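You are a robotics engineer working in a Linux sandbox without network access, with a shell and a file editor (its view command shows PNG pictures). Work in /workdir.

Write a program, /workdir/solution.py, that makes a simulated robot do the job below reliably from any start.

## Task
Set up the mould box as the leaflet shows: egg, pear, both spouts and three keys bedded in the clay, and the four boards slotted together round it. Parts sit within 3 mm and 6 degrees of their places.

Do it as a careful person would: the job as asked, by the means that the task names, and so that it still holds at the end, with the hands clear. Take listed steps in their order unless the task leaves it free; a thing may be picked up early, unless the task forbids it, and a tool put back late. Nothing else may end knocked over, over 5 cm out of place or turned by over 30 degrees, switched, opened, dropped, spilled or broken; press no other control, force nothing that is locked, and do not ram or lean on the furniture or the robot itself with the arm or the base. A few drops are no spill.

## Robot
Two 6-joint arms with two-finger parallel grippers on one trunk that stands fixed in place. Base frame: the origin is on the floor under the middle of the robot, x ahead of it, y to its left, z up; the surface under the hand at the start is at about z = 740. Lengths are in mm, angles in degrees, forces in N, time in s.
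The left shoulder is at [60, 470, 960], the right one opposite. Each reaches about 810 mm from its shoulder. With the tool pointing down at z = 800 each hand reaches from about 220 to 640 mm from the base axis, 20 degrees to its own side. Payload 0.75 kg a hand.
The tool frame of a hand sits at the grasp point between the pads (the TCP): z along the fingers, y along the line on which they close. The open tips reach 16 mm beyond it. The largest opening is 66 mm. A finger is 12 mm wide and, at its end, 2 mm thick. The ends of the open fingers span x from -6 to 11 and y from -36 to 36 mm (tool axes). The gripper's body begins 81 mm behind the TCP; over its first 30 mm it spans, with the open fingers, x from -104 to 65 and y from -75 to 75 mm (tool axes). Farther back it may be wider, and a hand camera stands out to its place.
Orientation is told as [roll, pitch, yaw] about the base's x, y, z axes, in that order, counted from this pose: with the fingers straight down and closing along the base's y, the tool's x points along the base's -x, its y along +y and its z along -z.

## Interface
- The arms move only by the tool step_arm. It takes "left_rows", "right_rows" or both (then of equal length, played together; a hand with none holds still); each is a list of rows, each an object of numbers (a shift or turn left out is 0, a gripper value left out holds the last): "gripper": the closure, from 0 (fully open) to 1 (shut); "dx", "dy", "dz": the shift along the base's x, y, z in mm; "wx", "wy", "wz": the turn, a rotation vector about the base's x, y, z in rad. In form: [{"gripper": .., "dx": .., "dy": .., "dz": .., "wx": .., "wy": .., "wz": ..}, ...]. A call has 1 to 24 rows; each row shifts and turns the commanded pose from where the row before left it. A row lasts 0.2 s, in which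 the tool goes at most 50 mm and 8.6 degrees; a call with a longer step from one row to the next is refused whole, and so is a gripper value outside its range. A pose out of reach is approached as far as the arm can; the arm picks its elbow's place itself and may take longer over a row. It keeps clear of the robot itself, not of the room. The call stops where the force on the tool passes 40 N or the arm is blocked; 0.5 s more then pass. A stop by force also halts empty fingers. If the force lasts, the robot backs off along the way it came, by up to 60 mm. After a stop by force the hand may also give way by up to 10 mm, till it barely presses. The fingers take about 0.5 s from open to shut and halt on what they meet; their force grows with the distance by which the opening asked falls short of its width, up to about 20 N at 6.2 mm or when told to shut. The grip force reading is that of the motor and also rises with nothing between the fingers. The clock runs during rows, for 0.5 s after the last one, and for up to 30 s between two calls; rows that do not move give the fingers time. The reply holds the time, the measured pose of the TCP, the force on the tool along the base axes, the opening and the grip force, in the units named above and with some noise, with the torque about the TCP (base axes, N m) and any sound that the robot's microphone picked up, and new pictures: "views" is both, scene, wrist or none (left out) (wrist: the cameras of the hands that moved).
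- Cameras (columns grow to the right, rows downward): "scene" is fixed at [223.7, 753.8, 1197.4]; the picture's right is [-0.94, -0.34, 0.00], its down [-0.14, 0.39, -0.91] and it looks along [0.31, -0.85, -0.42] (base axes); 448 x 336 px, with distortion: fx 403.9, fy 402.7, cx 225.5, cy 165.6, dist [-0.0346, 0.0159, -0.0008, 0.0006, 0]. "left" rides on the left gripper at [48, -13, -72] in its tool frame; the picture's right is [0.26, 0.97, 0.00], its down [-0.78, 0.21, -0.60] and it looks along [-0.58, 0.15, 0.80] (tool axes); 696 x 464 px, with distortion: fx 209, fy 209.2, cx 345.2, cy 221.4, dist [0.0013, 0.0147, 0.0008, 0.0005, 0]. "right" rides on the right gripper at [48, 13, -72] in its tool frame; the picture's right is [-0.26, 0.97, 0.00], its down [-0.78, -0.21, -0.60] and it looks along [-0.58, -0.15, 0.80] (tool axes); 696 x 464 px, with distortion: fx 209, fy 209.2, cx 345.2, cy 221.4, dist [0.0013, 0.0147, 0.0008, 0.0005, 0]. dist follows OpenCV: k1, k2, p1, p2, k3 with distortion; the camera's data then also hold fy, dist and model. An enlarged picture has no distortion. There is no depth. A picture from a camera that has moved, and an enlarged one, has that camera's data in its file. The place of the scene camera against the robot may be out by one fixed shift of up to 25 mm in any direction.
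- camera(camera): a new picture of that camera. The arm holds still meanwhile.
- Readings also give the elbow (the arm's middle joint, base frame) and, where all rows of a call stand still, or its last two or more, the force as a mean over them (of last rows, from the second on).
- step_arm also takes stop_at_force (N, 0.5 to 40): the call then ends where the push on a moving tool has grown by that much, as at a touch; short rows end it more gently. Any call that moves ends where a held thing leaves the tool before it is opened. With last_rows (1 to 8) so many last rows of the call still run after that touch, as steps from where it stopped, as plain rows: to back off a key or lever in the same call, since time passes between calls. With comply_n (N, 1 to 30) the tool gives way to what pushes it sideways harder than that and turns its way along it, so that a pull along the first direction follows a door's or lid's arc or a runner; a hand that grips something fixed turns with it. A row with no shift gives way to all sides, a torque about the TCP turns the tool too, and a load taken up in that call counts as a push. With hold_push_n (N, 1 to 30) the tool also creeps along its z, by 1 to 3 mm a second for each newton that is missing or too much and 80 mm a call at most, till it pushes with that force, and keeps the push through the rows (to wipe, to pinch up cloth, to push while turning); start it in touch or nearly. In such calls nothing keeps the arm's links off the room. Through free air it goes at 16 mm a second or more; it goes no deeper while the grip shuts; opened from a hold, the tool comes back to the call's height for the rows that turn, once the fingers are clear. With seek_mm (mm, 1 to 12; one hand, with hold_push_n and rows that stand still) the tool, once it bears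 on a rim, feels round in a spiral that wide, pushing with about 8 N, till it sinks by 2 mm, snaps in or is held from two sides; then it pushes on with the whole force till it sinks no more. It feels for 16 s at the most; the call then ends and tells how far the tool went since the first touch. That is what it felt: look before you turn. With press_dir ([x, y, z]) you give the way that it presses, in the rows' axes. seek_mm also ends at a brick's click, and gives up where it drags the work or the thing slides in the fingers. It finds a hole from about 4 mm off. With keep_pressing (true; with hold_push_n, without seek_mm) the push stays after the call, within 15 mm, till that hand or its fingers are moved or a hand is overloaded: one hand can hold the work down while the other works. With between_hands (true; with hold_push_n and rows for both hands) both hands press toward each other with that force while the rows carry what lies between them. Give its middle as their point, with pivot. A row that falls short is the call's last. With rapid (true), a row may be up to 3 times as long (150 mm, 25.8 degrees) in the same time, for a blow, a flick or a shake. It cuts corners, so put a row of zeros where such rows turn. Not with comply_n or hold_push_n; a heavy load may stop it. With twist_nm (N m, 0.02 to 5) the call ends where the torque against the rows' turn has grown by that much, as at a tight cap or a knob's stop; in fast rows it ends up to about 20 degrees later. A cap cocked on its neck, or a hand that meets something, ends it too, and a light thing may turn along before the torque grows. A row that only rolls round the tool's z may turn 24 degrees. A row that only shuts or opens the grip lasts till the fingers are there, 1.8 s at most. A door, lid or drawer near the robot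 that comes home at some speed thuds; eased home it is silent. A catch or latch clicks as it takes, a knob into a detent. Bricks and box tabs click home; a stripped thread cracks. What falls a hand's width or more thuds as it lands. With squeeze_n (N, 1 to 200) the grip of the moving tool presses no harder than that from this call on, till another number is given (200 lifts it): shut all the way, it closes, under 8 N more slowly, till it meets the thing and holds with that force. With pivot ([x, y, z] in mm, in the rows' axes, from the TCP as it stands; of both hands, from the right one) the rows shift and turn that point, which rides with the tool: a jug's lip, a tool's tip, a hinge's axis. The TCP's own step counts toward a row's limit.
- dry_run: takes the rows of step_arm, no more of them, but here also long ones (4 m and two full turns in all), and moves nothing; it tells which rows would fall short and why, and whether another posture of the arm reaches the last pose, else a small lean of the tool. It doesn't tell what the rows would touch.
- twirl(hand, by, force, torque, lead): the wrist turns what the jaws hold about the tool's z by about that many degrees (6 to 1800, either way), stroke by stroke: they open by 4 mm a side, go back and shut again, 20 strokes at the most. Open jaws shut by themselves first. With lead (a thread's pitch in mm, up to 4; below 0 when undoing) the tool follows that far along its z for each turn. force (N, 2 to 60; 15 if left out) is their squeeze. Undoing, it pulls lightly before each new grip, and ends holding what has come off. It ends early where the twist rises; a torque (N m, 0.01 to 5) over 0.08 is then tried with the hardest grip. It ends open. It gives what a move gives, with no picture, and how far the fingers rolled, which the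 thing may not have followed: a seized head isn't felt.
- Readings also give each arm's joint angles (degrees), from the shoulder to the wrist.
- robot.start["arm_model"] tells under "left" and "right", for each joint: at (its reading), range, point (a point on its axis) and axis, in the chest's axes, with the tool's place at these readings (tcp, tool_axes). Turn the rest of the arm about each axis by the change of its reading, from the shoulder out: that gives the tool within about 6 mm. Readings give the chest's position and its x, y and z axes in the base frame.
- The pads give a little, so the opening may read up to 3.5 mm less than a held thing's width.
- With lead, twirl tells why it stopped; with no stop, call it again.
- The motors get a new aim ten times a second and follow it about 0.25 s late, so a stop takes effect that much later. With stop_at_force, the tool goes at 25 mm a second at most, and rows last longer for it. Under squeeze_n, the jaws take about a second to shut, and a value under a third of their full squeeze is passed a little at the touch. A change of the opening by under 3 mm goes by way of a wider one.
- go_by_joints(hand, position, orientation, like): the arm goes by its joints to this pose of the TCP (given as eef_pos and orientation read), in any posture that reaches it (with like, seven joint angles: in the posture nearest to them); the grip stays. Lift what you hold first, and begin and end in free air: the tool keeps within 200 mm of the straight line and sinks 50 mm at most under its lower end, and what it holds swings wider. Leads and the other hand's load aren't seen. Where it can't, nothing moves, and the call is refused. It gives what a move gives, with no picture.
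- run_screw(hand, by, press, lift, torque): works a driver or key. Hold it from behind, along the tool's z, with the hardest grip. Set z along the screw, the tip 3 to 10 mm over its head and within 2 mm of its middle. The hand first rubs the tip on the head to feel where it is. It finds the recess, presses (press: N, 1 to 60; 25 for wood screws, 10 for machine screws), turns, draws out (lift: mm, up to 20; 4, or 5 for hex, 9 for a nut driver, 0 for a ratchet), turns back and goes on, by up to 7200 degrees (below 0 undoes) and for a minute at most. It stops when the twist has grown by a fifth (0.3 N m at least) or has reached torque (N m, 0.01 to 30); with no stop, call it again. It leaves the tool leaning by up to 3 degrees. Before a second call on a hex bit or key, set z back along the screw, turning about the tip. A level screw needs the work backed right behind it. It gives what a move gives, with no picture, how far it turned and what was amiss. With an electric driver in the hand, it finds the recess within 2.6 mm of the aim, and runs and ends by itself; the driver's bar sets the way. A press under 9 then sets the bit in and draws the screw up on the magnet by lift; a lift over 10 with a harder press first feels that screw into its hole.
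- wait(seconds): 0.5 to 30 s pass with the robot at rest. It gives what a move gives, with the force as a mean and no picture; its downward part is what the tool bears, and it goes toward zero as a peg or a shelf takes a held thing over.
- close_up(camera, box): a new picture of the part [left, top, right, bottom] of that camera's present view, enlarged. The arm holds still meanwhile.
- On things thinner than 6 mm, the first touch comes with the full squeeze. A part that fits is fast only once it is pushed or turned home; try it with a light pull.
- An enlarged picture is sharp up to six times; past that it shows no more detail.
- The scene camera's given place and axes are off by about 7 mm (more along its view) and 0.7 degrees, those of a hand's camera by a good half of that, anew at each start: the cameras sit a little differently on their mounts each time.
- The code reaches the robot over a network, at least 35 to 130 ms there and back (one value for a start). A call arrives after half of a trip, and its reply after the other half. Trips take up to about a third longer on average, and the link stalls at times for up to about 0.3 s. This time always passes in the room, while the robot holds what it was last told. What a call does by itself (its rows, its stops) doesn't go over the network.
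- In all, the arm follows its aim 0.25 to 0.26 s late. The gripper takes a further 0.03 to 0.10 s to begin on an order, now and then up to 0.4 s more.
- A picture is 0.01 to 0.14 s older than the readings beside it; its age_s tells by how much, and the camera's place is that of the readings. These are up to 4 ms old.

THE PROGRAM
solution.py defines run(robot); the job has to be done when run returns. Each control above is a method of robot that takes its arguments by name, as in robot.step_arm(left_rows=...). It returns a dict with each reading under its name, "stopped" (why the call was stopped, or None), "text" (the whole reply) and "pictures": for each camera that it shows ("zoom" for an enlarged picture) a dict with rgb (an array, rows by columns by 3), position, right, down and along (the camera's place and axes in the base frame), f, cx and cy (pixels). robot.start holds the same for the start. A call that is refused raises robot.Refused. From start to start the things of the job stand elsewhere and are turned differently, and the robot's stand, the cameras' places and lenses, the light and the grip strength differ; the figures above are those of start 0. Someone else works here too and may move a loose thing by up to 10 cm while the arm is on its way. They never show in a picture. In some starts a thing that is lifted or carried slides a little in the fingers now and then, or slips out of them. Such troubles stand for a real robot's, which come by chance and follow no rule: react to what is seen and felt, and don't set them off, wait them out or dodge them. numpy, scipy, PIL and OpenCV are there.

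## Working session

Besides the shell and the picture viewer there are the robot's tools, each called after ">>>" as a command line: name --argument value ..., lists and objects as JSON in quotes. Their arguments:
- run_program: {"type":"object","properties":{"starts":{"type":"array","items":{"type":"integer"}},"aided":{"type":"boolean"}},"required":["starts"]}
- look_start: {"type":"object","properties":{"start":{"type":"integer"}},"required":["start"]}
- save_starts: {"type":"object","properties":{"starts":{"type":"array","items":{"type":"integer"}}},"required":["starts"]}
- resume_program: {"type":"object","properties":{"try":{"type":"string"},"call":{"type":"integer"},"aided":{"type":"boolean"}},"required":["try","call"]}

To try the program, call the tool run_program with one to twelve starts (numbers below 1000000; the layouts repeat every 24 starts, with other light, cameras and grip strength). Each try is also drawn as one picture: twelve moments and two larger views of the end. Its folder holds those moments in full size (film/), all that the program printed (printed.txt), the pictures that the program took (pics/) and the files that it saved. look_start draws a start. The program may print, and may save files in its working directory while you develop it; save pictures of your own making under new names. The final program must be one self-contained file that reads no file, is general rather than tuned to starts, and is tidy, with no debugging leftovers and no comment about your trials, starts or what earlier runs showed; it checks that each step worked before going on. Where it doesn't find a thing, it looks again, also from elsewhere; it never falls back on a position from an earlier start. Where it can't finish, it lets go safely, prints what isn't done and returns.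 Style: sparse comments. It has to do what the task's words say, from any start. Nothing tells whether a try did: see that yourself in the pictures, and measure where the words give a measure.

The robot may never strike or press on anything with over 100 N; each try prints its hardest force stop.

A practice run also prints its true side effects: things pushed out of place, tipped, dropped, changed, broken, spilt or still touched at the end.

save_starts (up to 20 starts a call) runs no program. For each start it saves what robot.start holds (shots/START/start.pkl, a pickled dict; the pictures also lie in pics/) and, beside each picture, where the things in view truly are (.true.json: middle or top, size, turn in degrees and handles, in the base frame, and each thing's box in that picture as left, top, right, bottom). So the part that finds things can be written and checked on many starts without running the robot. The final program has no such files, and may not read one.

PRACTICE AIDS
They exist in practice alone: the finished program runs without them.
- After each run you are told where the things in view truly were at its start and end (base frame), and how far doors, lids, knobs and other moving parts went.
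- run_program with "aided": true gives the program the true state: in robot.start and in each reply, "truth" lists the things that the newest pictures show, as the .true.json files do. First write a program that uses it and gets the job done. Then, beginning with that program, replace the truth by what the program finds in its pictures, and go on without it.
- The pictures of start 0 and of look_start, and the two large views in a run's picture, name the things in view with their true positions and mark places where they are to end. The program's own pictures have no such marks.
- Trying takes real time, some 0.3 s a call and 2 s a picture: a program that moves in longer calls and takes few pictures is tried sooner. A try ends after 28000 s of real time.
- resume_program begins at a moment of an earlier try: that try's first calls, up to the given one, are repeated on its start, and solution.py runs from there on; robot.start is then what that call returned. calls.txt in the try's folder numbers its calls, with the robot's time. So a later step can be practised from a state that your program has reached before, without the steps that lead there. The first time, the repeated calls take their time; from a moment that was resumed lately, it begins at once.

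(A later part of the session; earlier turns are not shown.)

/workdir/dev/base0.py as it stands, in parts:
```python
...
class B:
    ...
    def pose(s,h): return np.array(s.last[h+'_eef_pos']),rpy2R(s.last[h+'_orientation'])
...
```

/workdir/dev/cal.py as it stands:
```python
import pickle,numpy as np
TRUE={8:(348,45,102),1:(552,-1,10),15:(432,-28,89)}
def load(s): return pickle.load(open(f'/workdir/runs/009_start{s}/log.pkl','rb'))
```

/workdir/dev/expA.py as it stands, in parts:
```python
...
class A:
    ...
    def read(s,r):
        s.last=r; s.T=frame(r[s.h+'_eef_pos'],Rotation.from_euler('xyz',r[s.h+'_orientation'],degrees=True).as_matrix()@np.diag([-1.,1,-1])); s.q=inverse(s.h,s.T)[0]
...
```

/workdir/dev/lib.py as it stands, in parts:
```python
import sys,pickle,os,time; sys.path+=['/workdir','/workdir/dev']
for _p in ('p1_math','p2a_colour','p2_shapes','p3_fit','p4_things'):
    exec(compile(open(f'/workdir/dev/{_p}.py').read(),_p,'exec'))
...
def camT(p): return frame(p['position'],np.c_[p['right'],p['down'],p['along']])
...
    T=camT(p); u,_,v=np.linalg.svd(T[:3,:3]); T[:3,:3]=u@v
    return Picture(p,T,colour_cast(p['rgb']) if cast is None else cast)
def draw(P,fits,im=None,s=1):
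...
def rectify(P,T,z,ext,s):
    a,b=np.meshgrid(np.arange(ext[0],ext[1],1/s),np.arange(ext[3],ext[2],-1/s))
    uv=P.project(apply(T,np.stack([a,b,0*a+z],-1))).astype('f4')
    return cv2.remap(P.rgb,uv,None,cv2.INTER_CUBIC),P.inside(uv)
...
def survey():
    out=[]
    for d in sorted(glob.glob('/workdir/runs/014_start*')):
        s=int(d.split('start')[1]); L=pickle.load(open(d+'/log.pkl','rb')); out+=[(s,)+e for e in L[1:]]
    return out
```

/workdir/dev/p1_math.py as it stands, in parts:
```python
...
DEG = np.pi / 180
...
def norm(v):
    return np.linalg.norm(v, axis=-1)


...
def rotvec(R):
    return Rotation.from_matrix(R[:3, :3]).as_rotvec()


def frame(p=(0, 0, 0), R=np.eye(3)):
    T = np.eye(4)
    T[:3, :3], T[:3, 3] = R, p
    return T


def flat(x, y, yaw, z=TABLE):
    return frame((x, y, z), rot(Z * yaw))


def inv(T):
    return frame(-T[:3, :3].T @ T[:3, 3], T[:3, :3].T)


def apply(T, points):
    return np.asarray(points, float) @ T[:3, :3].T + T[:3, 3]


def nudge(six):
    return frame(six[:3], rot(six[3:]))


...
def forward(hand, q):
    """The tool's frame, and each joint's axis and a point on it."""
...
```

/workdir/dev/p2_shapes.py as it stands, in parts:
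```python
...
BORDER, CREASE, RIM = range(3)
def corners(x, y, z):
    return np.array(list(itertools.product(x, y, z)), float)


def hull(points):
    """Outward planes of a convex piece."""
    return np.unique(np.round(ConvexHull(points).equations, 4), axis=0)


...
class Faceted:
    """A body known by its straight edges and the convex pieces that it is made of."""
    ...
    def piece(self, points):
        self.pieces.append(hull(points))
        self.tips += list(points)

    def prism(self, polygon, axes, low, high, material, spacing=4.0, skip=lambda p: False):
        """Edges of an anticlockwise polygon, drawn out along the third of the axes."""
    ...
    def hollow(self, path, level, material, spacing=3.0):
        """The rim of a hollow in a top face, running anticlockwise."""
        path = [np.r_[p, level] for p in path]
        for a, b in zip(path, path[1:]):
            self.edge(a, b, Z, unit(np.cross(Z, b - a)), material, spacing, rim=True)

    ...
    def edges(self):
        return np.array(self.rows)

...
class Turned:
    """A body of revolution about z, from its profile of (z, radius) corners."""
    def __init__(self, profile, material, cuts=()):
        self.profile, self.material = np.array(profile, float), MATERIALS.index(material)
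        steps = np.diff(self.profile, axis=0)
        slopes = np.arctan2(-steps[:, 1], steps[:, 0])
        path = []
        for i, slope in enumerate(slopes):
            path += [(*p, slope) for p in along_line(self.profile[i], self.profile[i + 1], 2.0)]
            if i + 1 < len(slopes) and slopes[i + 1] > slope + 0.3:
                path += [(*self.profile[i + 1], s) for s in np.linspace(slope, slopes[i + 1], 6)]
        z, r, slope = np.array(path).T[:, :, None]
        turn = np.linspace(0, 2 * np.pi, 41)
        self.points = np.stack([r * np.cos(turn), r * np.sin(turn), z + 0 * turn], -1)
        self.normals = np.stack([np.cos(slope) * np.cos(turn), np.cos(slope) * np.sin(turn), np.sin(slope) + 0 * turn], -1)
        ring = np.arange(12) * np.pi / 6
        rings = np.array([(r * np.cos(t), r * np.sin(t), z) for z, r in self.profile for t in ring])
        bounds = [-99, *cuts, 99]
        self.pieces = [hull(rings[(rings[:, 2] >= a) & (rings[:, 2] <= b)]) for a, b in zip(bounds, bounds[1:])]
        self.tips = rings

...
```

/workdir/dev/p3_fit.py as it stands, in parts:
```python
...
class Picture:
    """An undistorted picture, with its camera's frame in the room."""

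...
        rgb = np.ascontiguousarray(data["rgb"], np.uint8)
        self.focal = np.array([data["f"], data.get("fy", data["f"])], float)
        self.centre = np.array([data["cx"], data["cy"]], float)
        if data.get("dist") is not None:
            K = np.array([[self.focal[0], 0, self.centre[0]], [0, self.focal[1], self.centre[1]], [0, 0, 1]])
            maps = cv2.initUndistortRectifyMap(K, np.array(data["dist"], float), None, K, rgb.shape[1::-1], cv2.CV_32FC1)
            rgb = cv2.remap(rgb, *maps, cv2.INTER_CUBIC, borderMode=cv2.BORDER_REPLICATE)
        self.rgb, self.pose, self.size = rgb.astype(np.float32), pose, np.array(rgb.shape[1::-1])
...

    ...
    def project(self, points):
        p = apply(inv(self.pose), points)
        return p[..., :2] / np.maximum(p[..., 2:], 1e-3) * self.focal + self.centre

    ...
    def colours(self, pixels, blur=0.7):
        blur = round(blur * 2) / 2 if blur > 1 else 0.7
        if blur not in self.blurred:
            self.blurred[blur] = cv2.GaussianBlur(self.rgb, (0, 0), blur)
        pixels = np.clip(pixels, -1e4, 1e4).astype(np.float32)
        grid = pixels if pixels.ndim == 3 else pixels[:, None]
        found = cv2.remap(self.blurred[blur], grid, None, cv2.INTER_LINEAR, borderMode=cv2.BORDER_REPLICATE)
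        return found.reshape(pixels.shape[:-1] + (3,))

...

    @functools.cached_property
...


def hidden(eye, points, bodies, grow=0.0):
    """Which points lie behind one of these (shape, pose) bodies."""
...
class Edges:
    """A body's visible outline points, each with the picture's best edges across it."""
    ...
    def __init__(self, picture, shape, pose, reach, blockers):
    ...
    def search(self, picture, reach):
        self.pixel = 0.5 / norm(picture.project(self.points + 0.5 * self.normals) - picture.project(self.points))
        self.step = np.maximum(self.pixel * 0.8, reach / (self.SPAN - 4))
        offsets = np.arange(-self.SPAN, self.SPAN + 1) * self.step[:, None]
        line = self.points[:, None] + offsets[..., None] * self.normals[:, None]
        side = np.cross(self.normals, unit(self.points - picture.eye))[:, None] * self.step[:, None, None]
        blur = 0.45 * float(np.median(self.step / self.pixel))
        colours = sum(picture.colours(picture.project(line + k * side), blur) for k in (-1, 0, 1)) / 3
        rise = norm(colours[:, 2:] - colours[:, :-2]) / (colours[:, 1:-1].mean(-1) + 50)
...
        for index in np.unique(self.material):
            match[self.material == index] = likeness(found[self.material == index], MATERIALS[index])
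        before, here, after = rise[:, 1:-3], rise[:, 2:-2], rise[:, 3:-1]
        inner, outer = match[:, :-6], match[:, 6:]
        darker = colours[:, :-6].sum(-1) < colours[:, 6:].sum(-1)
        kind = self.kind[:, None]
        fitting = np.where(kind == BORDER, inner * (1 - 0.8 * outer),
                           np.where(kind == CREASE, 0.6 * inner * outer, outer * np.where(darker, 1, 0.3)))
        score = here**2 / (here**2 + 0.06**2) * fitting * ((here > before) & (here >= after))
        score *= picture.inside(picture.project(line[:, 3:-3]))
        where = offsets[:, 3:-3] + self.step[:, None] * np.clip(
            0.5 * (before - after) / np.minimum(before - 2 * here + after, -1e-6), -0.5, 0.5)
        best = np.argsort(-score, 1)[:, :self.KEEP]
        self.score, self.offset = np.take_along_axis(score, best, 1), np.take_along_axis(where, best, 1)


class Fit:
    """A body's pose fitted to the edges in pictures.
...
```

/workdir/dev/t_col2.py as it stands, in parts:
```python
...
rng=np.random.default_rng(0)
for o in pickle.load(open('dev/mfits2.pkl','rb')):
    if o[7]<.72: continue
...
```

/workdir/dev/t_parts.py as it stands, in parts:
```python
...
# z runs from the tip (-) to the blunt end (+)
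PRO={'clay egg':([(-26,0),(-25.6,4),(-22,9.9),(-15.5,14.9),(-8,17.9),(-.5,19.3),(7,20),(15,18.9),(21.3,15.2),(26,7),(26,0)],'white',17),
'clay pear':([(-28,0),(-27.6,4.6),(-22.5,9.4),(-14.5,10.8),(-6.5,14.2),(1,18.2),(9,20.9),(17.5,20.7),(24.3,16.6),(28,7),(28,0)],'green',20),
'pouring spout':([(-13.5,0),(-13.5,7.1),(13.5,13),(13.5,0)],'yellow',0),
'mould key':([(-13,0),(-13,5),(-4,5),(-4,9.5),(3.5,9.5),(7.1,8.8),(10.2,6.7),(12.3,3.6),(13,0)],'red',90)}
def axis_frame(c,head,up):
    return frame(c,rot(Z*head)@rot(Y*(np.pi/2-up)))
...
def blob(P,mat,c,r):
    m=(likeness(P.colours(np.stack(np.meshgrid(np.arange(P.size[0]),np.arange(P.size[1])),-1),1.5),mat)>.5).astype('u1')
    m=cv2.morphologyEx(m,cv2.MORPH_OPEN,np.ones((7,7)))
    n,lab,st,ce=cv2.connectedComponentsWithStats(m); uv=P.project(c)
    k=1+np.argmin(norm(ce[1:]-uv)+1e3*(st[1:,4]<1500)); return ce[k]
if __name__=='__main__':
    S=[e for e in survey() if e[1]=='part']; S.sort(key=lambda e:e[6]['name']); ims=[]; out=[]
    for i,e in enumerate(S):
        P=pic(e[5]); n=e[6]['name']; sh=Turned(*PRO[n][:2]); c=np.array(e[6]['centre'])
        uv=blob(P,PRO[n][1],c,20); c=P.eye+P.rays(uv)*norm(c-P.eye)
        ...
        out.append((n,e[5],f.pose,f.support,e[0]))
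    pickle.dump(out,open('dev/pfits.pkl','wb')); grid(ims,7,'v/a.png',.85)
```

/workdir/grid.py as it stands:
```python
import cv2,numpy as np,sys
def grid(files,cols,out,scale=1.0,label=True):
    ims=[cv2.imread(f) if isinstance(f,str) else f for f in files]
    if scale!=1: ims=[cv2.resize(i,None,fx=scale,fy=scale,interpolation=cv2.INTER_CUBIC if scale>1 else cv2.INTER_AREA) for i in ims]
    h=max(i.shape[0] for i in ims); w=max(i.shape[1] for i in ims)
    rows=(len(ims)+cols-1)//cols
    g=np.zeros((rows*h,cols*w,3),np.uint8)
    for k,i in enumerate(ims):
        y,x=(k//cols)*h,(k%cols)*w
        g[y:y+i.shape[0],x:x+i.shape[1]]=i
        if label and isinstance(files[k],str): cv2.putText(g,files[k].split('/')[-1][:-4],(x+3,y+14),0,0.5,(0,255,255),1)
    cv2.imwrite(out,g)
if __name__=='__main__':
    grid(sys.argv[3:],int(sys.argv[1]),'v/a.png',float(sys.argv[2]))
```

View /workdir/v/a.png

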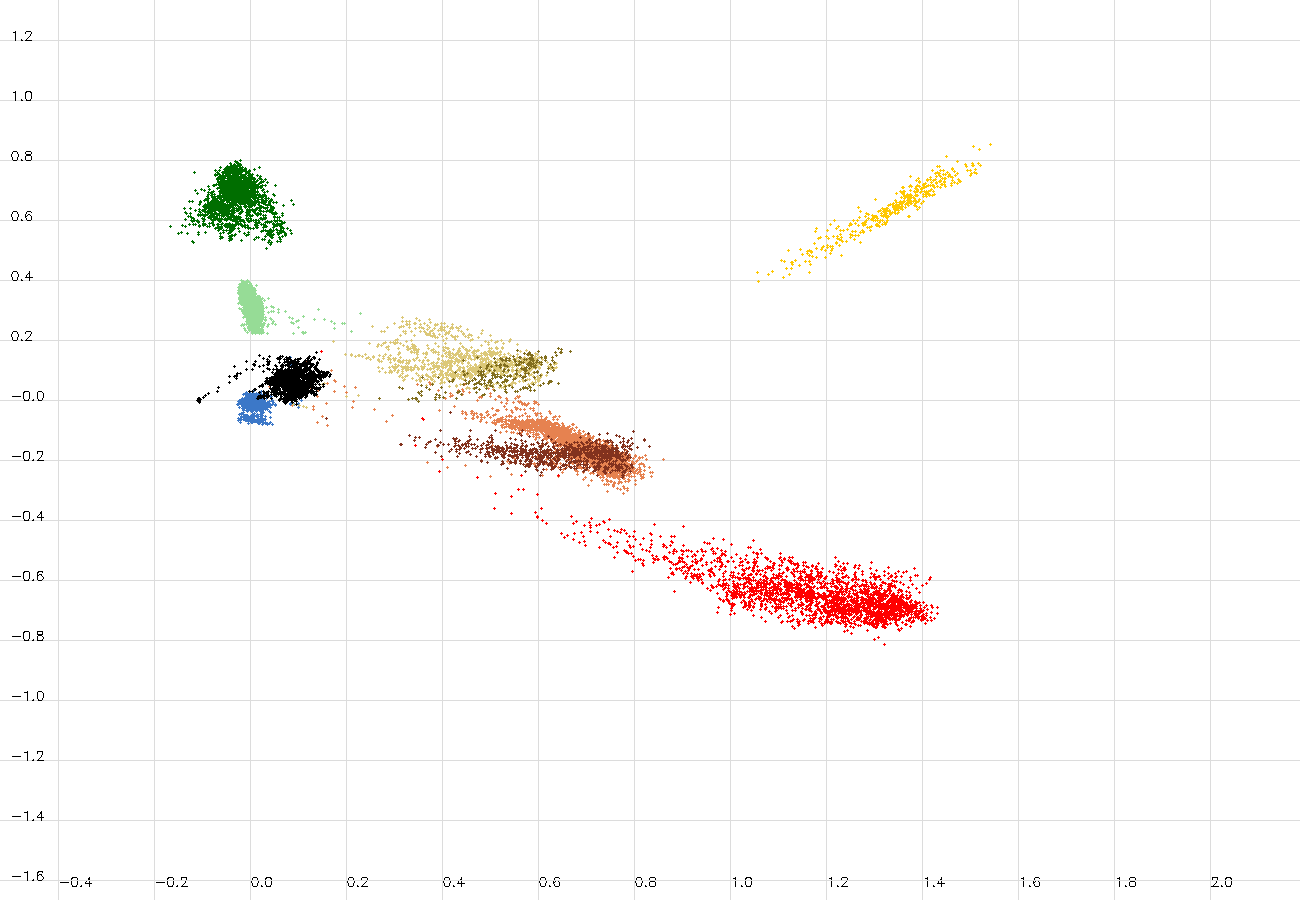

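```bash
cd /workdir && cat > dev/p2a_colour.py <<'E'


# ------------------------------------------------------------------ colours

# Bands of warmth, greenness and brightness: none below, full from, full to, none above.
COLOURS = {
    "clay": ((0.22, 0.38, 0.85, 1.0), (-0.42, -0.3, -0.02, 0.06), (15, 35, 998, 999)),
    "wood": ((0.16, 0.27, 0.72, 0.9), (-0.06, 0.02, 0.28, 0.37), (20, 40, 998, 999)),
    "slate": ((-0.17, -0.09, 0.09, 0.18), (-0.2, -0.12, 0.07, 0.17), (25, 50, 998, 999)),
    "white": ((-0.22, -0.13, 0.17, 0.27), (-0.16, -0.08, 0.16, 0.25), (55, 90, 998, 999)),
    "red": ((0.4, 0.62, 8, 9), (-9, -8, -0.44, -0.32), (20, 40, 998, 999)),
    "yellow": ((0.68, 0.88, 8, 9), (0.2, 0.33, 8, 9), (25, 50, 998, 999)),
    "green": ((-0.32, -0.18, 0.2, 0.35), (0.43, 0.55, 8, 9), (10, 25, 998, 999)),
    "table": ((-0.17, -0.08, 0.1, 0.2), (0.14, 0.22, 0.43, 0.52), (20, 40, 998, 999)),
    "black": ((-0.35, -0.2, 0.25, 0.4), (-0.35, -0.2, 0.14, 0.26), (-2, -1, 85, 125)),
}
MATERIALS = list(COLOURS)


def tones(rgb):
    """Warmth and greenness, which shade and exposure hardly change, and brightness."""
    r, g, b = np.moveaxis(np.log(np.maximum(rgb, 0) + 8) + 0.2 * (rgb / 255)**4, -1, 0)
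    return np.stack([r - b, 2 * g - r - b, rgb.max(-1)], -1)


def colour_cast(rgb):
    """A camera's cast, from the green table top in its picture."""
    found = tones(cv2.blur(np.float32(rgb), (5, 5))[::3, ::3].reshape(-1, 3))
    table = found[(found[:, 1] > 0.22) & (found[:, 1] < 0.5) & (abs(found[:, 0]) < 0.3) & (found[:, 2] > 70)]
    if len(table) < 300:
        return np.zeros(3)
    return np.array([np.median(table[:, 0]), 0.7 * (np.percentile(table[:, 1], 70) - 0.36), 0])


def likeness(found, material):
    return np.prod([np.interp(found[..., i], band, (0, 1, 1, 0)) for i, band in enumerate(COLOURS[material])], axis=0)
E
python3 - <<'E'
s=open('dev/p3_fit.py').read()
s=s.replace("def __init__(self, data, pose):","def __init__(self, data, pose, cast):").replace("        self.balance = np.ones(3, np.float32)\n        self.blurred = {}","        self.cast, self.blurred = cast, {}")
s=s.replace("self.rgb * self.balance","self.rgb")
s=s.replace("""        match = np.zeros(colours.shape[:2])
""","""        match, found = np.zeros(colours.shape[:2]), tones(colours) - picture.cast
""").replace("likeness(colours[self.material == index]","likeness(found[self.material == index]")
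s=s.replace("""        return found.reshape(pixels.shape[:-1] + (3,))
""","""        return found.reshape(pixels.shape[:-1] + (3,))

    def likeness(self, pixels, material):
        return likeness(tones(self.colours(pixels)) - self.cast, material)

    @functools.cached_property
    def tones(self):
        return tones(cv2.GaussianBlur(self.rgb, (0, 0), 1.0)) - self.cast
""").replace("0.08**2","0.06**2")
open('dev/p3_fit.py','w').write(s)
s=open('dev/lib.py').read().replace("def pic(p):","def pic(p,cast=None):").replace("Picture(p,T)","Picture(p,T,colour_cast(p['rgb']) if cast is None else cast)").replace("'p3_fit')","'p3_fit','p4_things')")
open('dev/lib.py','w').write(s)
E
cat > dev/p4_things.py <<'E'


# ------------------------------------------------------- the things of the job

SLATE_TOP, BATTEN_TOP, CLAY_TOP = 18.0, 34.0, 46.0
CLAY_X, CLAY_Y = 68.0, 58.0
KEY_HOLES = ((54, -44), (-54, -44), (0, 44))
EGG_BED = ((30, 8), (24.3, 16.2), (18, 19.9), (10, 21), (2.5, 20.3), (-5, 18.9), (-12.5, 15.9), (-19, 10.9), (-24, 5))
PEAR_BED = ((30, 8), (25.3, 17.6), (18.5, 21.7), (10, 21.9), (2, 19.2), (-5.5, 15.2), (-13.5, 11.8), (-21.5, 10.4), (-28, 5.6))


def rectangle(x0, x1, y0, y1):
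    return [(x0, y0), (x1, y0), (x1, y1), (x0, y1)]


def block(shape, x, y, z, material, spacing=4.0):
    shape.prism(rectangle(*x, *y), (X, Y, Z), *z, material, spacing)
    shape.piece(corners(x, y, z))


def mould_shape():
    """Origin on the table; the spouts' grooves open toward +y."""
    shape = Faceted()
    block(shape, (-110, 110), (-100, 100), (0, SLATE_TOP), "slate", 7)
    for y in ((68.5, 80.5), (-80.5, -68.5)):
        block(shape, (-50, 50), y, (SLATE_TOP, BATTEN_TOP), "wood")
    plan = [(-CLAY_X, -CLAY_Y), (CLAY_X, -CLAY_Y)] + [(x, CLAY_Y) for x in (CLAY_X, 44, 16, -16, -44, -CLAY_X)]
    shape.prism(plan, (X, Y, Z), SLATE_TOP, CLAY_TOP, "clay", skip=lambda p: p[2] > 40 and abs(abs(p[0]) - 30) < 1)
    shape.piece(corners((-CLAY_X, CLAY_X), (-CLAY_Y, CLAY_Y), (SLATE_TOP, CLAY_TOP)))
    for x, bed in ((-30, EGG_BED), (30, PEAR_BED)):
        side = [(CLAY_Y, 14), *bed]
        shape.hollow([(x - r, y) for y, r in side] + [(x + r, y) for y, r in side[::-1]], CLAY_TOP, "clay")
    for x, y in KEY_HOLES:
        shape.hollow([(x + 6.1 * np.cos(t), y + 6.1 * np.sin(t)) for t in np.linspace(0, 2 * np.pi, 15)], CLAY_TOP, "clay")
    return shape


MOULD = mould_shape()
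E
cat > dev/t_mould2.py <<'E'
from lib import *
out=[]; ims=[]; ref=pickle.load(open('dev/mfits2.pkl','rb')); t=time.time()
for o in ref:
    s=o[0]; M=flat(*TRUE[s][:2],TRUE[s][2]*DEG); P=pic(o[5])
    f=Fit([P],MOULD,M,[15,15,15,.05,.05,.05],35,about=M@frame((0,0,40)))
    out.append(o[:6]+[f.pose,f.support,norm(f.pose[:3,3]-o[6][:3,3]),f.covariance])
    ims.append(draw(P,[f])); cv2.putText(ims[-1],'%d %.2f'%(len(ims)-1,f.support),(5,30),0,1,(0,0,0),2)
print(np.array([o[7] for o in out]),(time.time()-t)/84); print(np.array([o[8] for o in out]))
pickle.dump(out,open('dev/mfits3.pkl','wb'))
o=np.argsort([o[7] for o in out]); grid([ims[i] for i in list(o[:4])+list(o[30::40])],3,'v/a.png',.7)
E
python3 dev/t_mould2.py
```

```text
[0.75 0.8  0.87 0.83 0.84 0.85 0.88 0.77 0.9  0.91 0.87 0.92 0.91 0.85 0.91 0.77 0.83 0.9  0.97 0.9  0.74 0.94 0.86 0.78 0.9  0.76 0.87 0.86 0.88 0.82 0.89 0.89 0.85
 0.78 0.78 0.87 0.9  0.84 0.95 0.91 0.9  0.95 0.95 0.93 0.9  0.92 0.84 0.91 0.85 0.81 0.86 0.9  0.89 0.86 0.8  0.87 0.86 0.73 0.89 0.81 0.89 0.84 0.97 0.83 0.77 0.8
 0.87 0.91 0.72 0.8  0.79 0.76 0.3  0.9  0.87 0.75 0.85 0.72 0.82 0.96 0.91 0.55 0.82 0.9 ] 0.10659339314415342
[ 0.73  0.48  1.    0.94  0.76  0.65  0.69  1.1   1.11  0.67  0.64  0.78  0.72  1.42  0.73  1.4   1.36  0.55  0.72  1.91  1.05  1.99  0.8   1.58  0.69  1.12  1.83  0.75
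  1.5   1.04  1.37  1.39  1.67  0.67  1.49  1.07  1.06  1.02  2.26  1.22  1.46  0.85  0.95  1.83  1.11  1.45  1.46  1.74  1.63  1.13  2.15  1.33  0.99  1.56  1.08  1.95
  1.2   0.91  1.26  0.96  0.75  0.84  0.69  1.11  1.98  1.78  0.8   2.04  0.92  0.69  1.06  0.27 24.89  0.88  1.11  1.21  0.74  0.96  1.21  1.55  1.2  29.36  1.86  0.87]
```

```bash
cd /workdir && cat > dev/t_kin.py <<'E'
from lib import *
D=[o for o in pickle.load(open('dev/mfits3.pkl','rb')) if o[7]>.7]
def loads(h,q):
    T,ax,pt=forward(h,q)
    masses=[(1,.8,pt[1]+.7*(pt[2]-pt[1])),(2,.75,(pt[2]+pt[4])/2),(4,1.0,T[:3,3]-T[:3,2]*110)]
    return np.array([sum(m*9.81e-3*np.cross(c-pt[j],-Z)@ax[j] for k,m,c in masses if k>=j or (j==3 and k==4)) if j<5 else 9.81e-3*.1*np.cross(-80*T[:3,0],-Z)@ax[5] for j in range(6)])
views=[]
for o in D:
    s,h,q,slack,T,p,pose=o[:7]; C=pic(p).pose
    views.append((s,h,q,slack,inv(T)@C,inv(pose)@C,loads(h,q)))
keys=sorted({v[:2] for v in views})
def run(name,shared,per,verbose=False):
    ns=len(shared(views[0])); npx=len(per(views[0]))
    def res(x,full=False):
        r=[]
        for v in views:
            s,h,q,slack,mount,rel,tau=v; k=keys.index((s,h)); a=x[9+ns+k*(npx+6):][:npx+6]; m=x[3*[1,8,15].index(s):][:3]
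            dq=np.zeros(6)
            for c,(j,f) in zip(x[9:9+ns],shared(v)): dq[j]+=c*f*DEG
            for c,(j,f) in zip(a[6:],per(v)): dq[j]+=c*f*DEG
            Tt=forward(h,q+dq)[0]; pred=Tt@nudge(np.r_[0,0,0,a[3:6]*DEG])@frame(a[:3])@mount
            true=flat(TRUE[s][0]+m[0],TRUE[s][1]+m[1],(TRUE[s][2]+m[2])*DEG)@rel
            E=true@inv(pred); c=np.r_[TRUE[s][:2],786]
            r.append(np.r_[apply(E,c)-c,rotvec(E)/DEG])
        r=np.array(r)
        if full: return r
        pri=[x[:9]/.3,x[9:9+ns]/5]+[x[9+ns+k*(npx+6):][:npx+6]/np.r_[4,4,4,1,1,1,[3]*npx] for k in range(len(keys))]
        return np.r_[(r/[1,1,1,.25,.25,.25]).ravel(),np.concatenate(pri)]
    x=least_squares(res,np.zeros(9+ns+len(keys)*(npx+6)),method='lm').x; r=res(x,True)
    print(name,'rms',r.std(0),'shared',x[9:9+ns])
    if verbose:
        for k in range(len(keys)): print(keys[k],x[9+ns+k*(npx+6):][:npx+6])
    return r
off=lambda v:[(j,1) for j in range(6)]
if __name__=='__main__':
    print(np.array([v[6] for v in views]).mean(0),np.array([v[6] for v in views]).std(0))
    run('offsets',lambda v:[],off,True)
    run('+sag',lambda v:[(j,v[6][j]) for j in range(1,6)],off,True)
    run('+sag+sign',lambda v:[(j,v[6][j]) for j in range(1,6)]+[(j,np.tanh(v[6][j]/.1)) for j in (3,4)]+[(j,v[3][j]) for j in range(6)],off,True)
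E
time python3 dev/t_kin.py
```

```text
[ 0.    8.4   4.16  0.    0.22 -0.  ] [0.   1.34 0.18 0.23 0.14 0.02]
offsets rms [0.61 0.65 0.87 0.21 0.23 0.11] shared []
(1, 'left') [-5.7   4.95  6.96 -0.26 -0.1   0.52  1.14 -0.13 -0.24 -3.04  1.46  4.67]
(1, 'right') [ 0.2   5.55 -2.39  0.08 -0.15  0.18  1.    0.25 -0.24 -2.47 -0.73  1.59]
(8, 'left') [ 5.13 -0.09 -9.69 -0.15  0.47 -0.16 -1.68 -0.49  0.84  2.59 -3.   -1.42]
(8, 'right') [ 1.9  -1.36 -3.25 -0.3   0.14  0.28  0.33 -0.83  1.23  0.56 -2.16  2.53]
(15, 'left') [-3.08 -0.23  0.49  0.44  0.1   0.05 -0.48  0.7  -1.04  2.11  1.36  0.49]
(15, 'right') [-2.86 -0.   -0.02 -0.24 -0.16  0.27 -0.18 -0.31  0.46  0.85 -0.68  2.46]
+sag rms [0.62 0.62 0.77 0.21 0.22 0.11] shared [ 0.04 -0.06  0.14  0.03  0.65]
(1, 'left') [-5.67  4.98  7.58 -0.24 -0.12  0.52  1.15 -0.68  0.16 -3.06  1.42  4.67]
(1, 'right') [ 0.16  5.49 -1.95  0.08 -0.17  0.17  1.01 -0.25  0.1  -2.47 -0.75  1.56]
(8, 'left') [ 5.15 -0.17 -9.2  -0.17  0.49 -0.16 -1.7  -0.92  1.15  2.61 -3.   -1.42]
(8, 'right') [ 1.93 -1.3  -2.69 -0.31  0.14  0.29  0.36 -1.33  1.58  0.52 -2.17  2.6 ]
(15, 'left') [-3.18 -0.27  1.03  0.42  0.09  0.06 -0.49  0.22 -0.71  2.1   1.37  0.5 ]
(15, 'right') [-2.92 -0.07  0.48 -0.27 -0.18  0.27 -0.18 -0.78  0.79  0.88 -0.69  2.46]
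+sag+sign rms [0.61 0.62 0.74 0.21 0.21 0.1 ] shared [ 0.05 -0.03  0.13 -0.06  0.46  0.01  0.04 -0.   -0.01  0.03  0.04 -0.    0.  ]
(1, 'left') [-5.68  4.97  7.49 -0.23 -0.13  0.52  1.16 -0.68  0.01 -3.07  1.42  4.69]
(1, 'right') [ 0.09  5.46 -1.83  0.08 -0.18  0.17  1.01 -0.31 -0.01 -2.47 -0.75  1.55]
(8, 'left') [ 5.1  -0.2  -9.16 -0.17  0.49 -0.16 -1.73 -0.97  1.06  2.65 -3.02 -1.48]
(8, 'right') [ 1.99 -1.34 -2.51 -0.3   0.15  0.29  0.36 -1.38  1.46  0.53 -2.17  2.57]
(15, 'left') [-3.18 -0.28  1.02  0.43  0.08  0.06 -0.49  0.21 -0.86  2.08  1.36  0.51]
(15, 'right') [-2.91 -0.04  0.47 -0.28 -0.19  0.27 -0.18 -0.81  0.68  0.88 -0.71  2.46]
real	0m39.479s
user	0m39.256s
sys	0m0.408s
```

```bash
cd /workdir && cat > dev/t_kin2.py <<'E'
from t_kin import *
run('gain',lambda v:[(4,v[6][4])],lambda v:off(v)+[(j,v[2][j]*.3) for j in range(6)],True)
run('persag',lambda v:[],lambda v:off(v)+[(1,v[6][1]*.05),(2,v[6][2]*.05),(4,v[6][4]),(3,v[6][3])],True)
E
(python3 dev/t_kin2.py > /tmp/k2.txt 2>&1 &) ; python3 - <<'E'
s=open('dev/t_parts.py').read()
a=s.index("    m=(likeness(P.colours"); b=s.index("    m=cv2.morph")
s=s[:a]+"    m=(likeness(P.tones,mat)>.5).astype('u1')\n"+s[b:]
open('dev/t_parts.py','w').write(s)
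E
python3 dev/t_parts.py; sleep 20; cat /tmp/k2.txt
```

```text
(no output)
```

View /workdir/v/a.png

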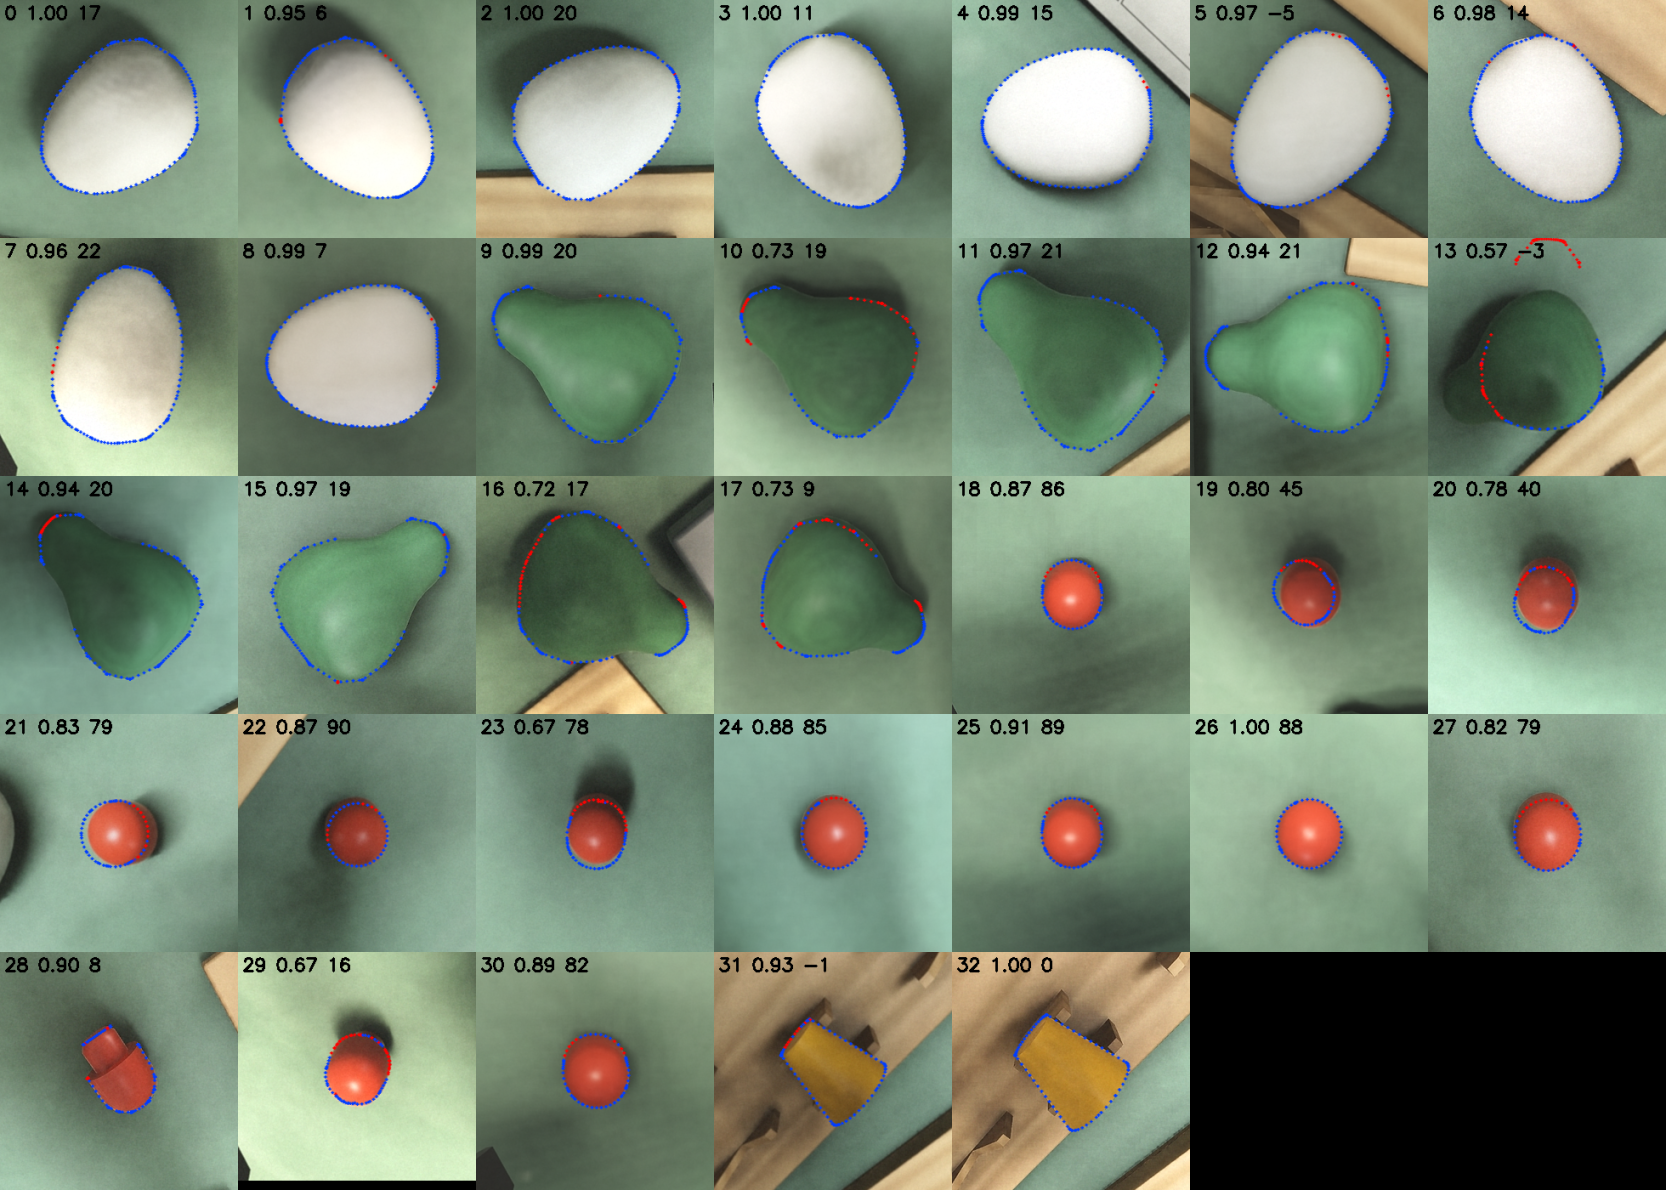

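```bash
cd /workdir && cat /tmp/k2.txt; python3 - <<'E'
s=open('dev/p2a_colour.py').read()
a=s.index("# Bands of warmth"); b=s.index("MATERIALS =")
s=s[:a]+'''# For warmth, greenness and brightness: from, to, and how softly the range ends.
COLOURS = {
    "clay": ((0.36, 0.85, 0.1), (-0.3, -0.02, 0.05), (30, 999, 12)),
    "wood": ((0.27, 0.72, 0.08), (0.02, 0.28, 0.05), (35, 999, 12)),
    "slate": ((-0.09, 0.09, 0.06), (-0.12, 0.07, 0.06), (45, 999, 15)),
    "white": ((-0.13, 0.17, 0.06), (-0.08, 0.15, 0.06), (85, 999, 20)),
    "red": ((0.6, 9, 0.15), (-9, -0.42, 0.08), (35, 999, 12)),
    "yellow": ((0.88, 9, 0.12), (0.32, 9, 0.08), (45, 999, 15)),
    "green": ((-0.18, 0.2, 0.1), (0.54, 9, 0.07), (22, 999, 10)),
    "table": ((-0.08, 0.1, 0.06), (0.22, 0.43, 0.05), (35, 999, 12)),
    "black": ((-0.2, 0.25, 0.1), (-0.2, 0.14, 0.08), (0, 85, 25)),
}
'''+s[b:]
a=s.index("def likeness")
s=s[:a]+'''def likeness(found, material):
    low, high, soft = np.float32(COLOURS[material]).T
    return (1 + ((np.maximum(np.maximum(low - found, found - high), 0) / soft)**2).sum(-1))**-1.5
'''
open('dev/p2a_colour.py','w').write(s)
s=open('dev/p3_fit.py').read()
s=s.replace("""        rise = norm(colours[:, 2:] - colours[:, :-2]) / (colours[:, 1:-1].mean(-1) + 50)
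        match, found = np.zeros(colours.shape[:2]), tones(colours) - picture.cast
""","""        match, found = np.zeros(colours.shape[:2]), tones(colours) - picture.cast
        level = colours[:, 1:-1].mean(-1)
        rise = np.hypot(norm(colours[:, 2:] - colours[:, :-2]) / (level + 50),
                        0.6 * norm(found[:, 2:, :2] - found[:, :-2, :2]) * level / (level + 20))
""")
s=s.replace("""        fitting = np.where(kind == BORDER, inner * (1 - 0.8 * outer),
                           np.where(kind == CREASE, 0.6 * inner * outer, outer * np.where(darker, 1, 0.3)))
""","""        border = inner / (inner + 0.1) * (1 - 0.85 * outer / np.maximum(inner, outer))
        fitting = np.where(kind == BORDER, border,
                           np.where(kind == CREASE, 0.6 * np.sqrt(inner * outer), outer * np.where(darker, 1, 0.3)))
""")
open('dev/p3_fit.py','w').write(s)
s=open('dev/t_parts.py').read()
s=s.replace("sh=Turned(*PRO[n][:2])","sh=Turned(*PRO[n][:2],cuts=CUTS.get(n,()))").replace("def axis_frame","CUTS={'clay pear':(-14.5,-6.5),'mould key':(-4.01,)}\ndef axis_frame").replace("(-4,5),(-4,9.5)","(-4.01,5),(-4,9.5)")
open('dev/t_parts.py','w').write(s)
s=open('dev/p2_shapes.py').read()
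s=s.replace("""        bounds = [-99, *cuts, 99]
        self.pieces = [hull(rings[(rings[:, 2] >= a) & (rings[:, 2] <= b)]) for a, b in zip(bounds, bounds[1:])]
""","""        bounds = [-99, *cuts, 99]
        self.pieces = [hull(rings[(rings[:, 2] >= a) & (rings[:, 2] <= b)]) for a, b in zip(bounds, bounds[1:])]
""")
open('dev/p2_shapes.py','w').write(s)
E
cat > dev/t_prof.py <<'E'
from t_parts import *
D=pickle.load(open('dev/pfits.pkl','rb')); ims=[]
from plot import plot,sheet
for n in ('clay egg','clay pear','pouring spout'):
    pro=np.array(PRO[n][0],float); sh=Turned(pro,PRO[n][1],CUTS.get(n,())); pts=[]
    for d in D:
        if d[0]!=n or d[3]<.85: continue
        P=pic(d[1]); e=Edges(P,sh,d[2],1.5,()); k=(e.score*np.exp(-.5*(e.offset/1)**2)).argmax(1); i=np.arange(len(k)); ok=e.score[i,k]>.3
        p=apply(inv(d[2]),e.points+e.normals*e.offset[i,k][:,None])[ok]; pts+=list(np.c_[p[:,2],norm(p[:,:2])])
    im=np.full((420,1100,3),255,'u1'); to=lambda z,r:(int(550+z*17),int(400-r*17))
    for z in range(-30,31,5): cv2.line(im,to(z,0),to(z,25),(210,210,210)); cv2.putText(im,str(z),to(z,-.9),0,.4,(0,0,0))
    for r in range(0,25,5): cv2.line(im,to(-32,r),to(32,r),(210,210,210))
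    for p in pts: cv2.circle(im,to(*p),1,(255,0,0),-1)
    for a,b in zip(pro,pro[1:]): cv2.line(im,to(*a),to(*b),(0,0,255))
    ims.append(im)
k=[d for d in D if d[0]=='mould key'][10]; P=pic(k[1]); u,v=P.project(k[2][:3,3]).astype(int)
kk=cv2.resize(k[1]['rgb'][v-70:v+70,u-70:u+70,::-1],None,fx=3,fy=3,interpolation=cv2.INTER_CUBIC)
grid(ims+[kk],2,'v/a.png',.75)
print([(d[0][-4:],round(d[3],2),round(np.arcsin(d[2][2,2])/DEG)) for d in D])
E
python3 dev/t_parts.py; python3 dev/t_prof.py | sed 's/np.float64//g'
```

```text
gain rms [0.42 0.53 0.56 0.22 0.19 0.12] shared [0.2]
(1, 'left') [-5.72  5.    5.77 -0.25 -0.12  0.52  0.87 -0.12 -0.79 -3.08  0.85  4.69 -1.23  1.    1.21 -0.31  1.62  0.04]
(1, 'right') [ 0.19  5.46 -0.71  0.08 -0.16  0.18  0.82 -0.21 -0.25 -2.47 -0.73  1.59  0.85  1.24  0.41 -0.42  0.15 -0.04]
(8, 'left') [ 5.14 -0.35 -5.2  -0.17  0.5  -0.15 -0.78 -1.23  0.96  2.67 -1.98 -1.37  3.47  1.97 -0.34 -1.28 -1.39 -0.04]
(8, 'right') [ 2.06 -1.06 -0.69 -0.34  0.15  0.32  0.02 -1.6   1.69  0.39 -2.47  2.89  1.38  1.9  -0.27 -0.59  0.95 -0.04]
(15, 'left') [-2.99 -0.23  0.72  0.45  0.1   0.06 -0.39  0.68 -1.69  2.1   1.19  0.5   0.35  0.69  1.17  0.05  0.83 -0.04]
(15, 'right') [-2.89 -0.25  1.73 -0.26 -0.18  0.27 -0.49 -0.74  0.33  0.86 -0.75  2.47  1.16  1.36  0.52 -0.31  0.61  0.02]
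persag rms [0.58 0.6  0.57 0.22 0.2  0.11] shared []
(1, 'left') [-5.73  4.96  6.97 -0.26 -0.11  0.52  1.15 -0.1   0.16 -3.07  1.56  4.69 -0.07 -1.91 -0.28  0.12]
(1, 'right') [ 0.18  5.49 -1.83  0.08 -0.16  0.18  1.01 -0.25  0.07 -2.47 -0.75  1.58  0.88 -1.11  0.13  0.16]
(8, 'left') [ 5.16 -0.26 -8.22 -0.17  0.5  -0.16 -1.74 -1.38  0.89  2.62 -2.96 -1.42  1.72  0.33  0.41  0.54]
(8, 'right') [ 2.03 -1.22 -1.7  -0.32  0.14  0.3   0.41 -2.26  1.39  0.45 -2.21  2.73  2.5   0.83  0.03  0.36]
(15, 'left') [-3.02 -0.21  0.23  0.45  0.11  0.05 -0.49  1.03 -1.05  2.11  1.37  0.48 -0.6  -0.36  0.05 -0.07]
(15, 'right') [-2.9  -0.05  0.35 -0.26 -0.18  0.27 -0.2  -0.69  0.39  0.88 -0.68  2.43  0.68  0.88 -0.12  0.14]
[(' egg', (1.0), 16), (' egg', (0.95), 6), (' egg', (1.0), 17), (' egg', (1.0), 11), (' egg', (1.0), 15), (' egg', (0.97), -5), (' egg', (0.99), 14), (' egg', (0.99), 18), (' egg', (0.99), 7), ('pear', (0.93), 20), ('pear', (0.87), 18), ('pear', (0.91), 20), ('pear', (0.93), 21), ('pear', (0.53), -2), ('pear', (0.9), 18), ('pear', (0.95), 19), ('pear', (0.88), 16), ('pear', (0.92), 13), (' key', (1.0), 87), (' key', (0.95), 87), (' key', (0.99), 84), (' key', (0.95), 85), (' key', (0.94), 87), (' key', (0.85), 84), (' key', (0.96), 89), (' key', (1.0), 89), (' key', (1.0), 88), (' key', (0.98), 88), (' key', (0.76), 39), (' key', (0.94), 87), (' key', (1.0), 82), ('pout', (1.0), -1), ('pout', (1.0), 0)]
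```

View /workdir/v/a.png

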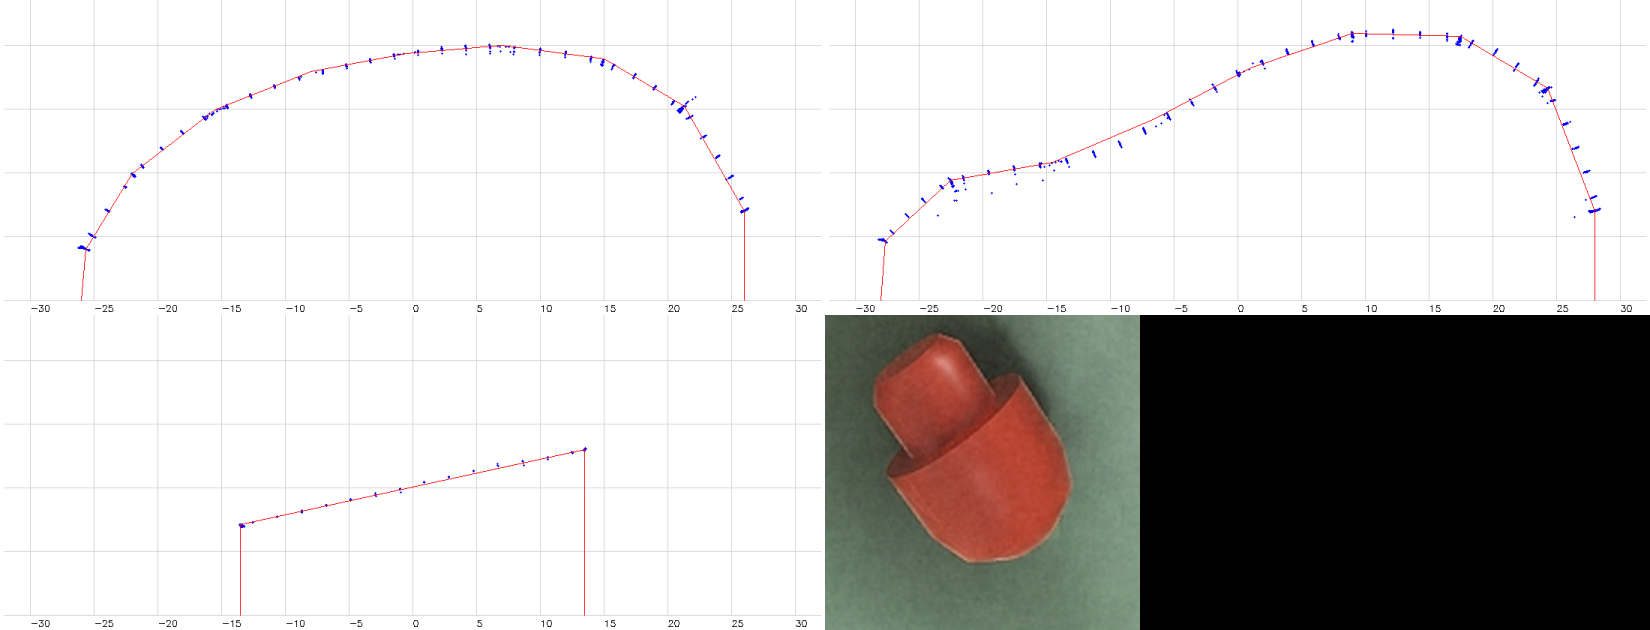

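```bash
cd /workdir && cat >> dev/p4_things.py <<'E'

# Small parts turn about z, which runs to the blunt end, the spout's wide end or the key's dome.
PARTS = {
    "egg": Turned([(-26, 0), (-25.8, 4), (-21.9, 9.9), (-15.5, 14.9), (-8, 17.7), (-0.5, 19.3), (7, 19.9), (14.8, 18.7),
                   (21.1, 15.1), (26, 7), (26, 0)], "white"),
    "pear": Turned([(-28, 0), (-27.8, 4.6), (-22.4, 9.2), (-14.5, 10.6), (-9, 12.3), (-5, 14.8), (1, 18.2), (9, 20.9),
                    (17.4, 20.5), (21, 18.9), (24.1, 16.4), (28, 7), (28, 0)], "green", cuts=(-14.5, -9, -5)),
    "spout": Turned([(-13.5, 0), (-13.5, 7.1), (13.5, 13), (13.5, 0)], "yellow"),
    "key": Turned([(-13, 0), (-13, 4.2), (-11.6, 5.5), (-3.01, 5.5), (-3, 9.5), (4, 9.4), (8, 8), (11.2, 5), (12.8, 1.5), (13, 0)],
                  "red", cuts=(-3.01,)),
}
THICK, HIGH = 9.0, 80.0


def board_shape(half, slot, up, material, gap=5.25, ease=2.0):
    """Origin in the middle, x along it and z up."""
    shape = Faceted()
    notch = [(gap + ease, 40), (gap, 40 - ease), (gap, 0), (-gap, 0), (-gap, 40 - ease), (-gap - ease, 40)]
    plan = [(-half, -40), (half, -40), (half, 40), *[(s * slot + x, z) for s in (1, -1) for x, z in notch], (-half, 40)]
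    shape.prism([(up * x, up * z) for x, z in plan], (X, Z, Y), -THICK / 2, THICK / 2, material)
    for x, z in (((-half, half), (-40, 0)), ((gap - slot, slot - gap), (0, 40)),
                 ((slot + gap, half), (0, 40)), ((-half, -slot - gap), (0, 40))):
        shape.piece(corners(x, (-THICK / 2, THICK / 2), up * np.array(z)))
    return shape


BOARDS = {"long": board_shape(94, 73.25, 1, "white"), "short": board_shape(84, 63.25, -1, "wood")}
RACKED = [(kind, frame((0, y, 48))) for kind, y in (("long", -69), ("short", -23), ("long", 23), ("short", 69))]
RACK = Faceted()
RACK.piece(corners((-40, 40), (-90, 90), (0, 28)))
E
cat > dev/t_board.py <<'E'
from lib import *
def group(items):
    g=Faceted()
    for sh,T in items:
        e=sh.edges.copy(); e[:,:3]=apply(T,e[:,:3])
        for k in (3,6,9): e[:,k:k+3]=e[:,k:k+3]@T[:3,:3].T
        g.rows+=list(e)
        g.pieces+=[np.c_[p[:,:3]@T[:3,:3].T,p[:,3]-p[:,:3]@T[:3,:3].T@T[:3,3]] for p in sh.pieces]
    return g
FULL=group([(BOARDS[k],T) for k,T in RACKED]+[]); FULL.pieces+=RACK.pieces
ims=[]; acc={'long':[],'short':[]}
for e in survey():
    if e[1]!='rack': continue
    P=pic(e[5]); t=e[6]; R=flat(*t['centre'][:2],t['yaw']*DEG)
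    f=max((Fit([P],FULL,R@frame(d),[12,12,12,.05,.05,.05],20,about=R@frame((0,0,70))) for d in [(0,0,0),(0,15,0),(0,-15,0),(15,0,0),(-15,0,0)]),key=lambda f:f.support)
    B=[(BOARDS[k],f.pose@T) for k,T in RACKED]; fs=[]
    for i,(k,_) in enumerate(RACKED):
        bl=B[:i]+B[i+1:]+[(RACK,f.pose)]
        g=Fit([P],*B[i],[2,1,1,.03,.01,.01],4,bl); fs.append(g)
        eye=apply(inv(g.pose),P.eye)
        if g.support>.55 and abs(eye[1])>45:
            T=g.pose@frame((0,np.sign(eye[1])*4.5,0),np.c_[X,Z,-Y]); a,b=np.meshgrid(np.arange(-100,100,1/8),np.arange(44,-44,-1/8))
            im,ok=rectify(P,T,0,(-100,100,-44,44),8); pts=apply(T,np.stack([a,b,0*a],-1))[::8,::8]
            ok&=~np.kron(hidden(P.eye,pts.reshape(-1,3),bl,1).reshape(pts.shape[:2]),np.ones((8,8)))[:ok.shape[0],:ok.shape[1]].astype(bool)
            ok&=likeness(tones(im)-P.cast,'black')<.5
            acc[k].append((abs(eye[1])/norm(eye),np.where(ok[...,None],im,0).clip(0,255).astype('u1')))
    im=draw(P,fs); cv2.putText(im,'%.2f '%f.support+' '.join('%.2f'%g.support for g in fs),(5,30),0,1,(0,0,0),2); ims.append(im)
grid(ims[:9],3,'v/a.png',.75); print(len(ims),{k:len(v) for k,v in acc.items()})
out=[]
for k,v in acc.items():
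    v.sort(key=lambda a:-a[0])
    for w,im in v[:2]:
        im=im[...,::-1].copy()
        for x in range(-100,100,10): cv2.line(im,((x+100)*8,0),((x+100)*8,704),(0,0,255),1); cv2.putText(im,str(x),((x+100)*8+2,12),0,.5,(255,0,0))
        for z in range(-40,44,10): cv2.line(im,(0,(44-z)*8),(1600,(44-z)*8),(0,0,255),1)
        out.append(np.c_['1',im[:,:400],im[:,1200:]])
grid(out,2,'v/b.png')
E
python3 dev/t_board.py
```

```text
18 {'long': 19, 'short': 19}
```

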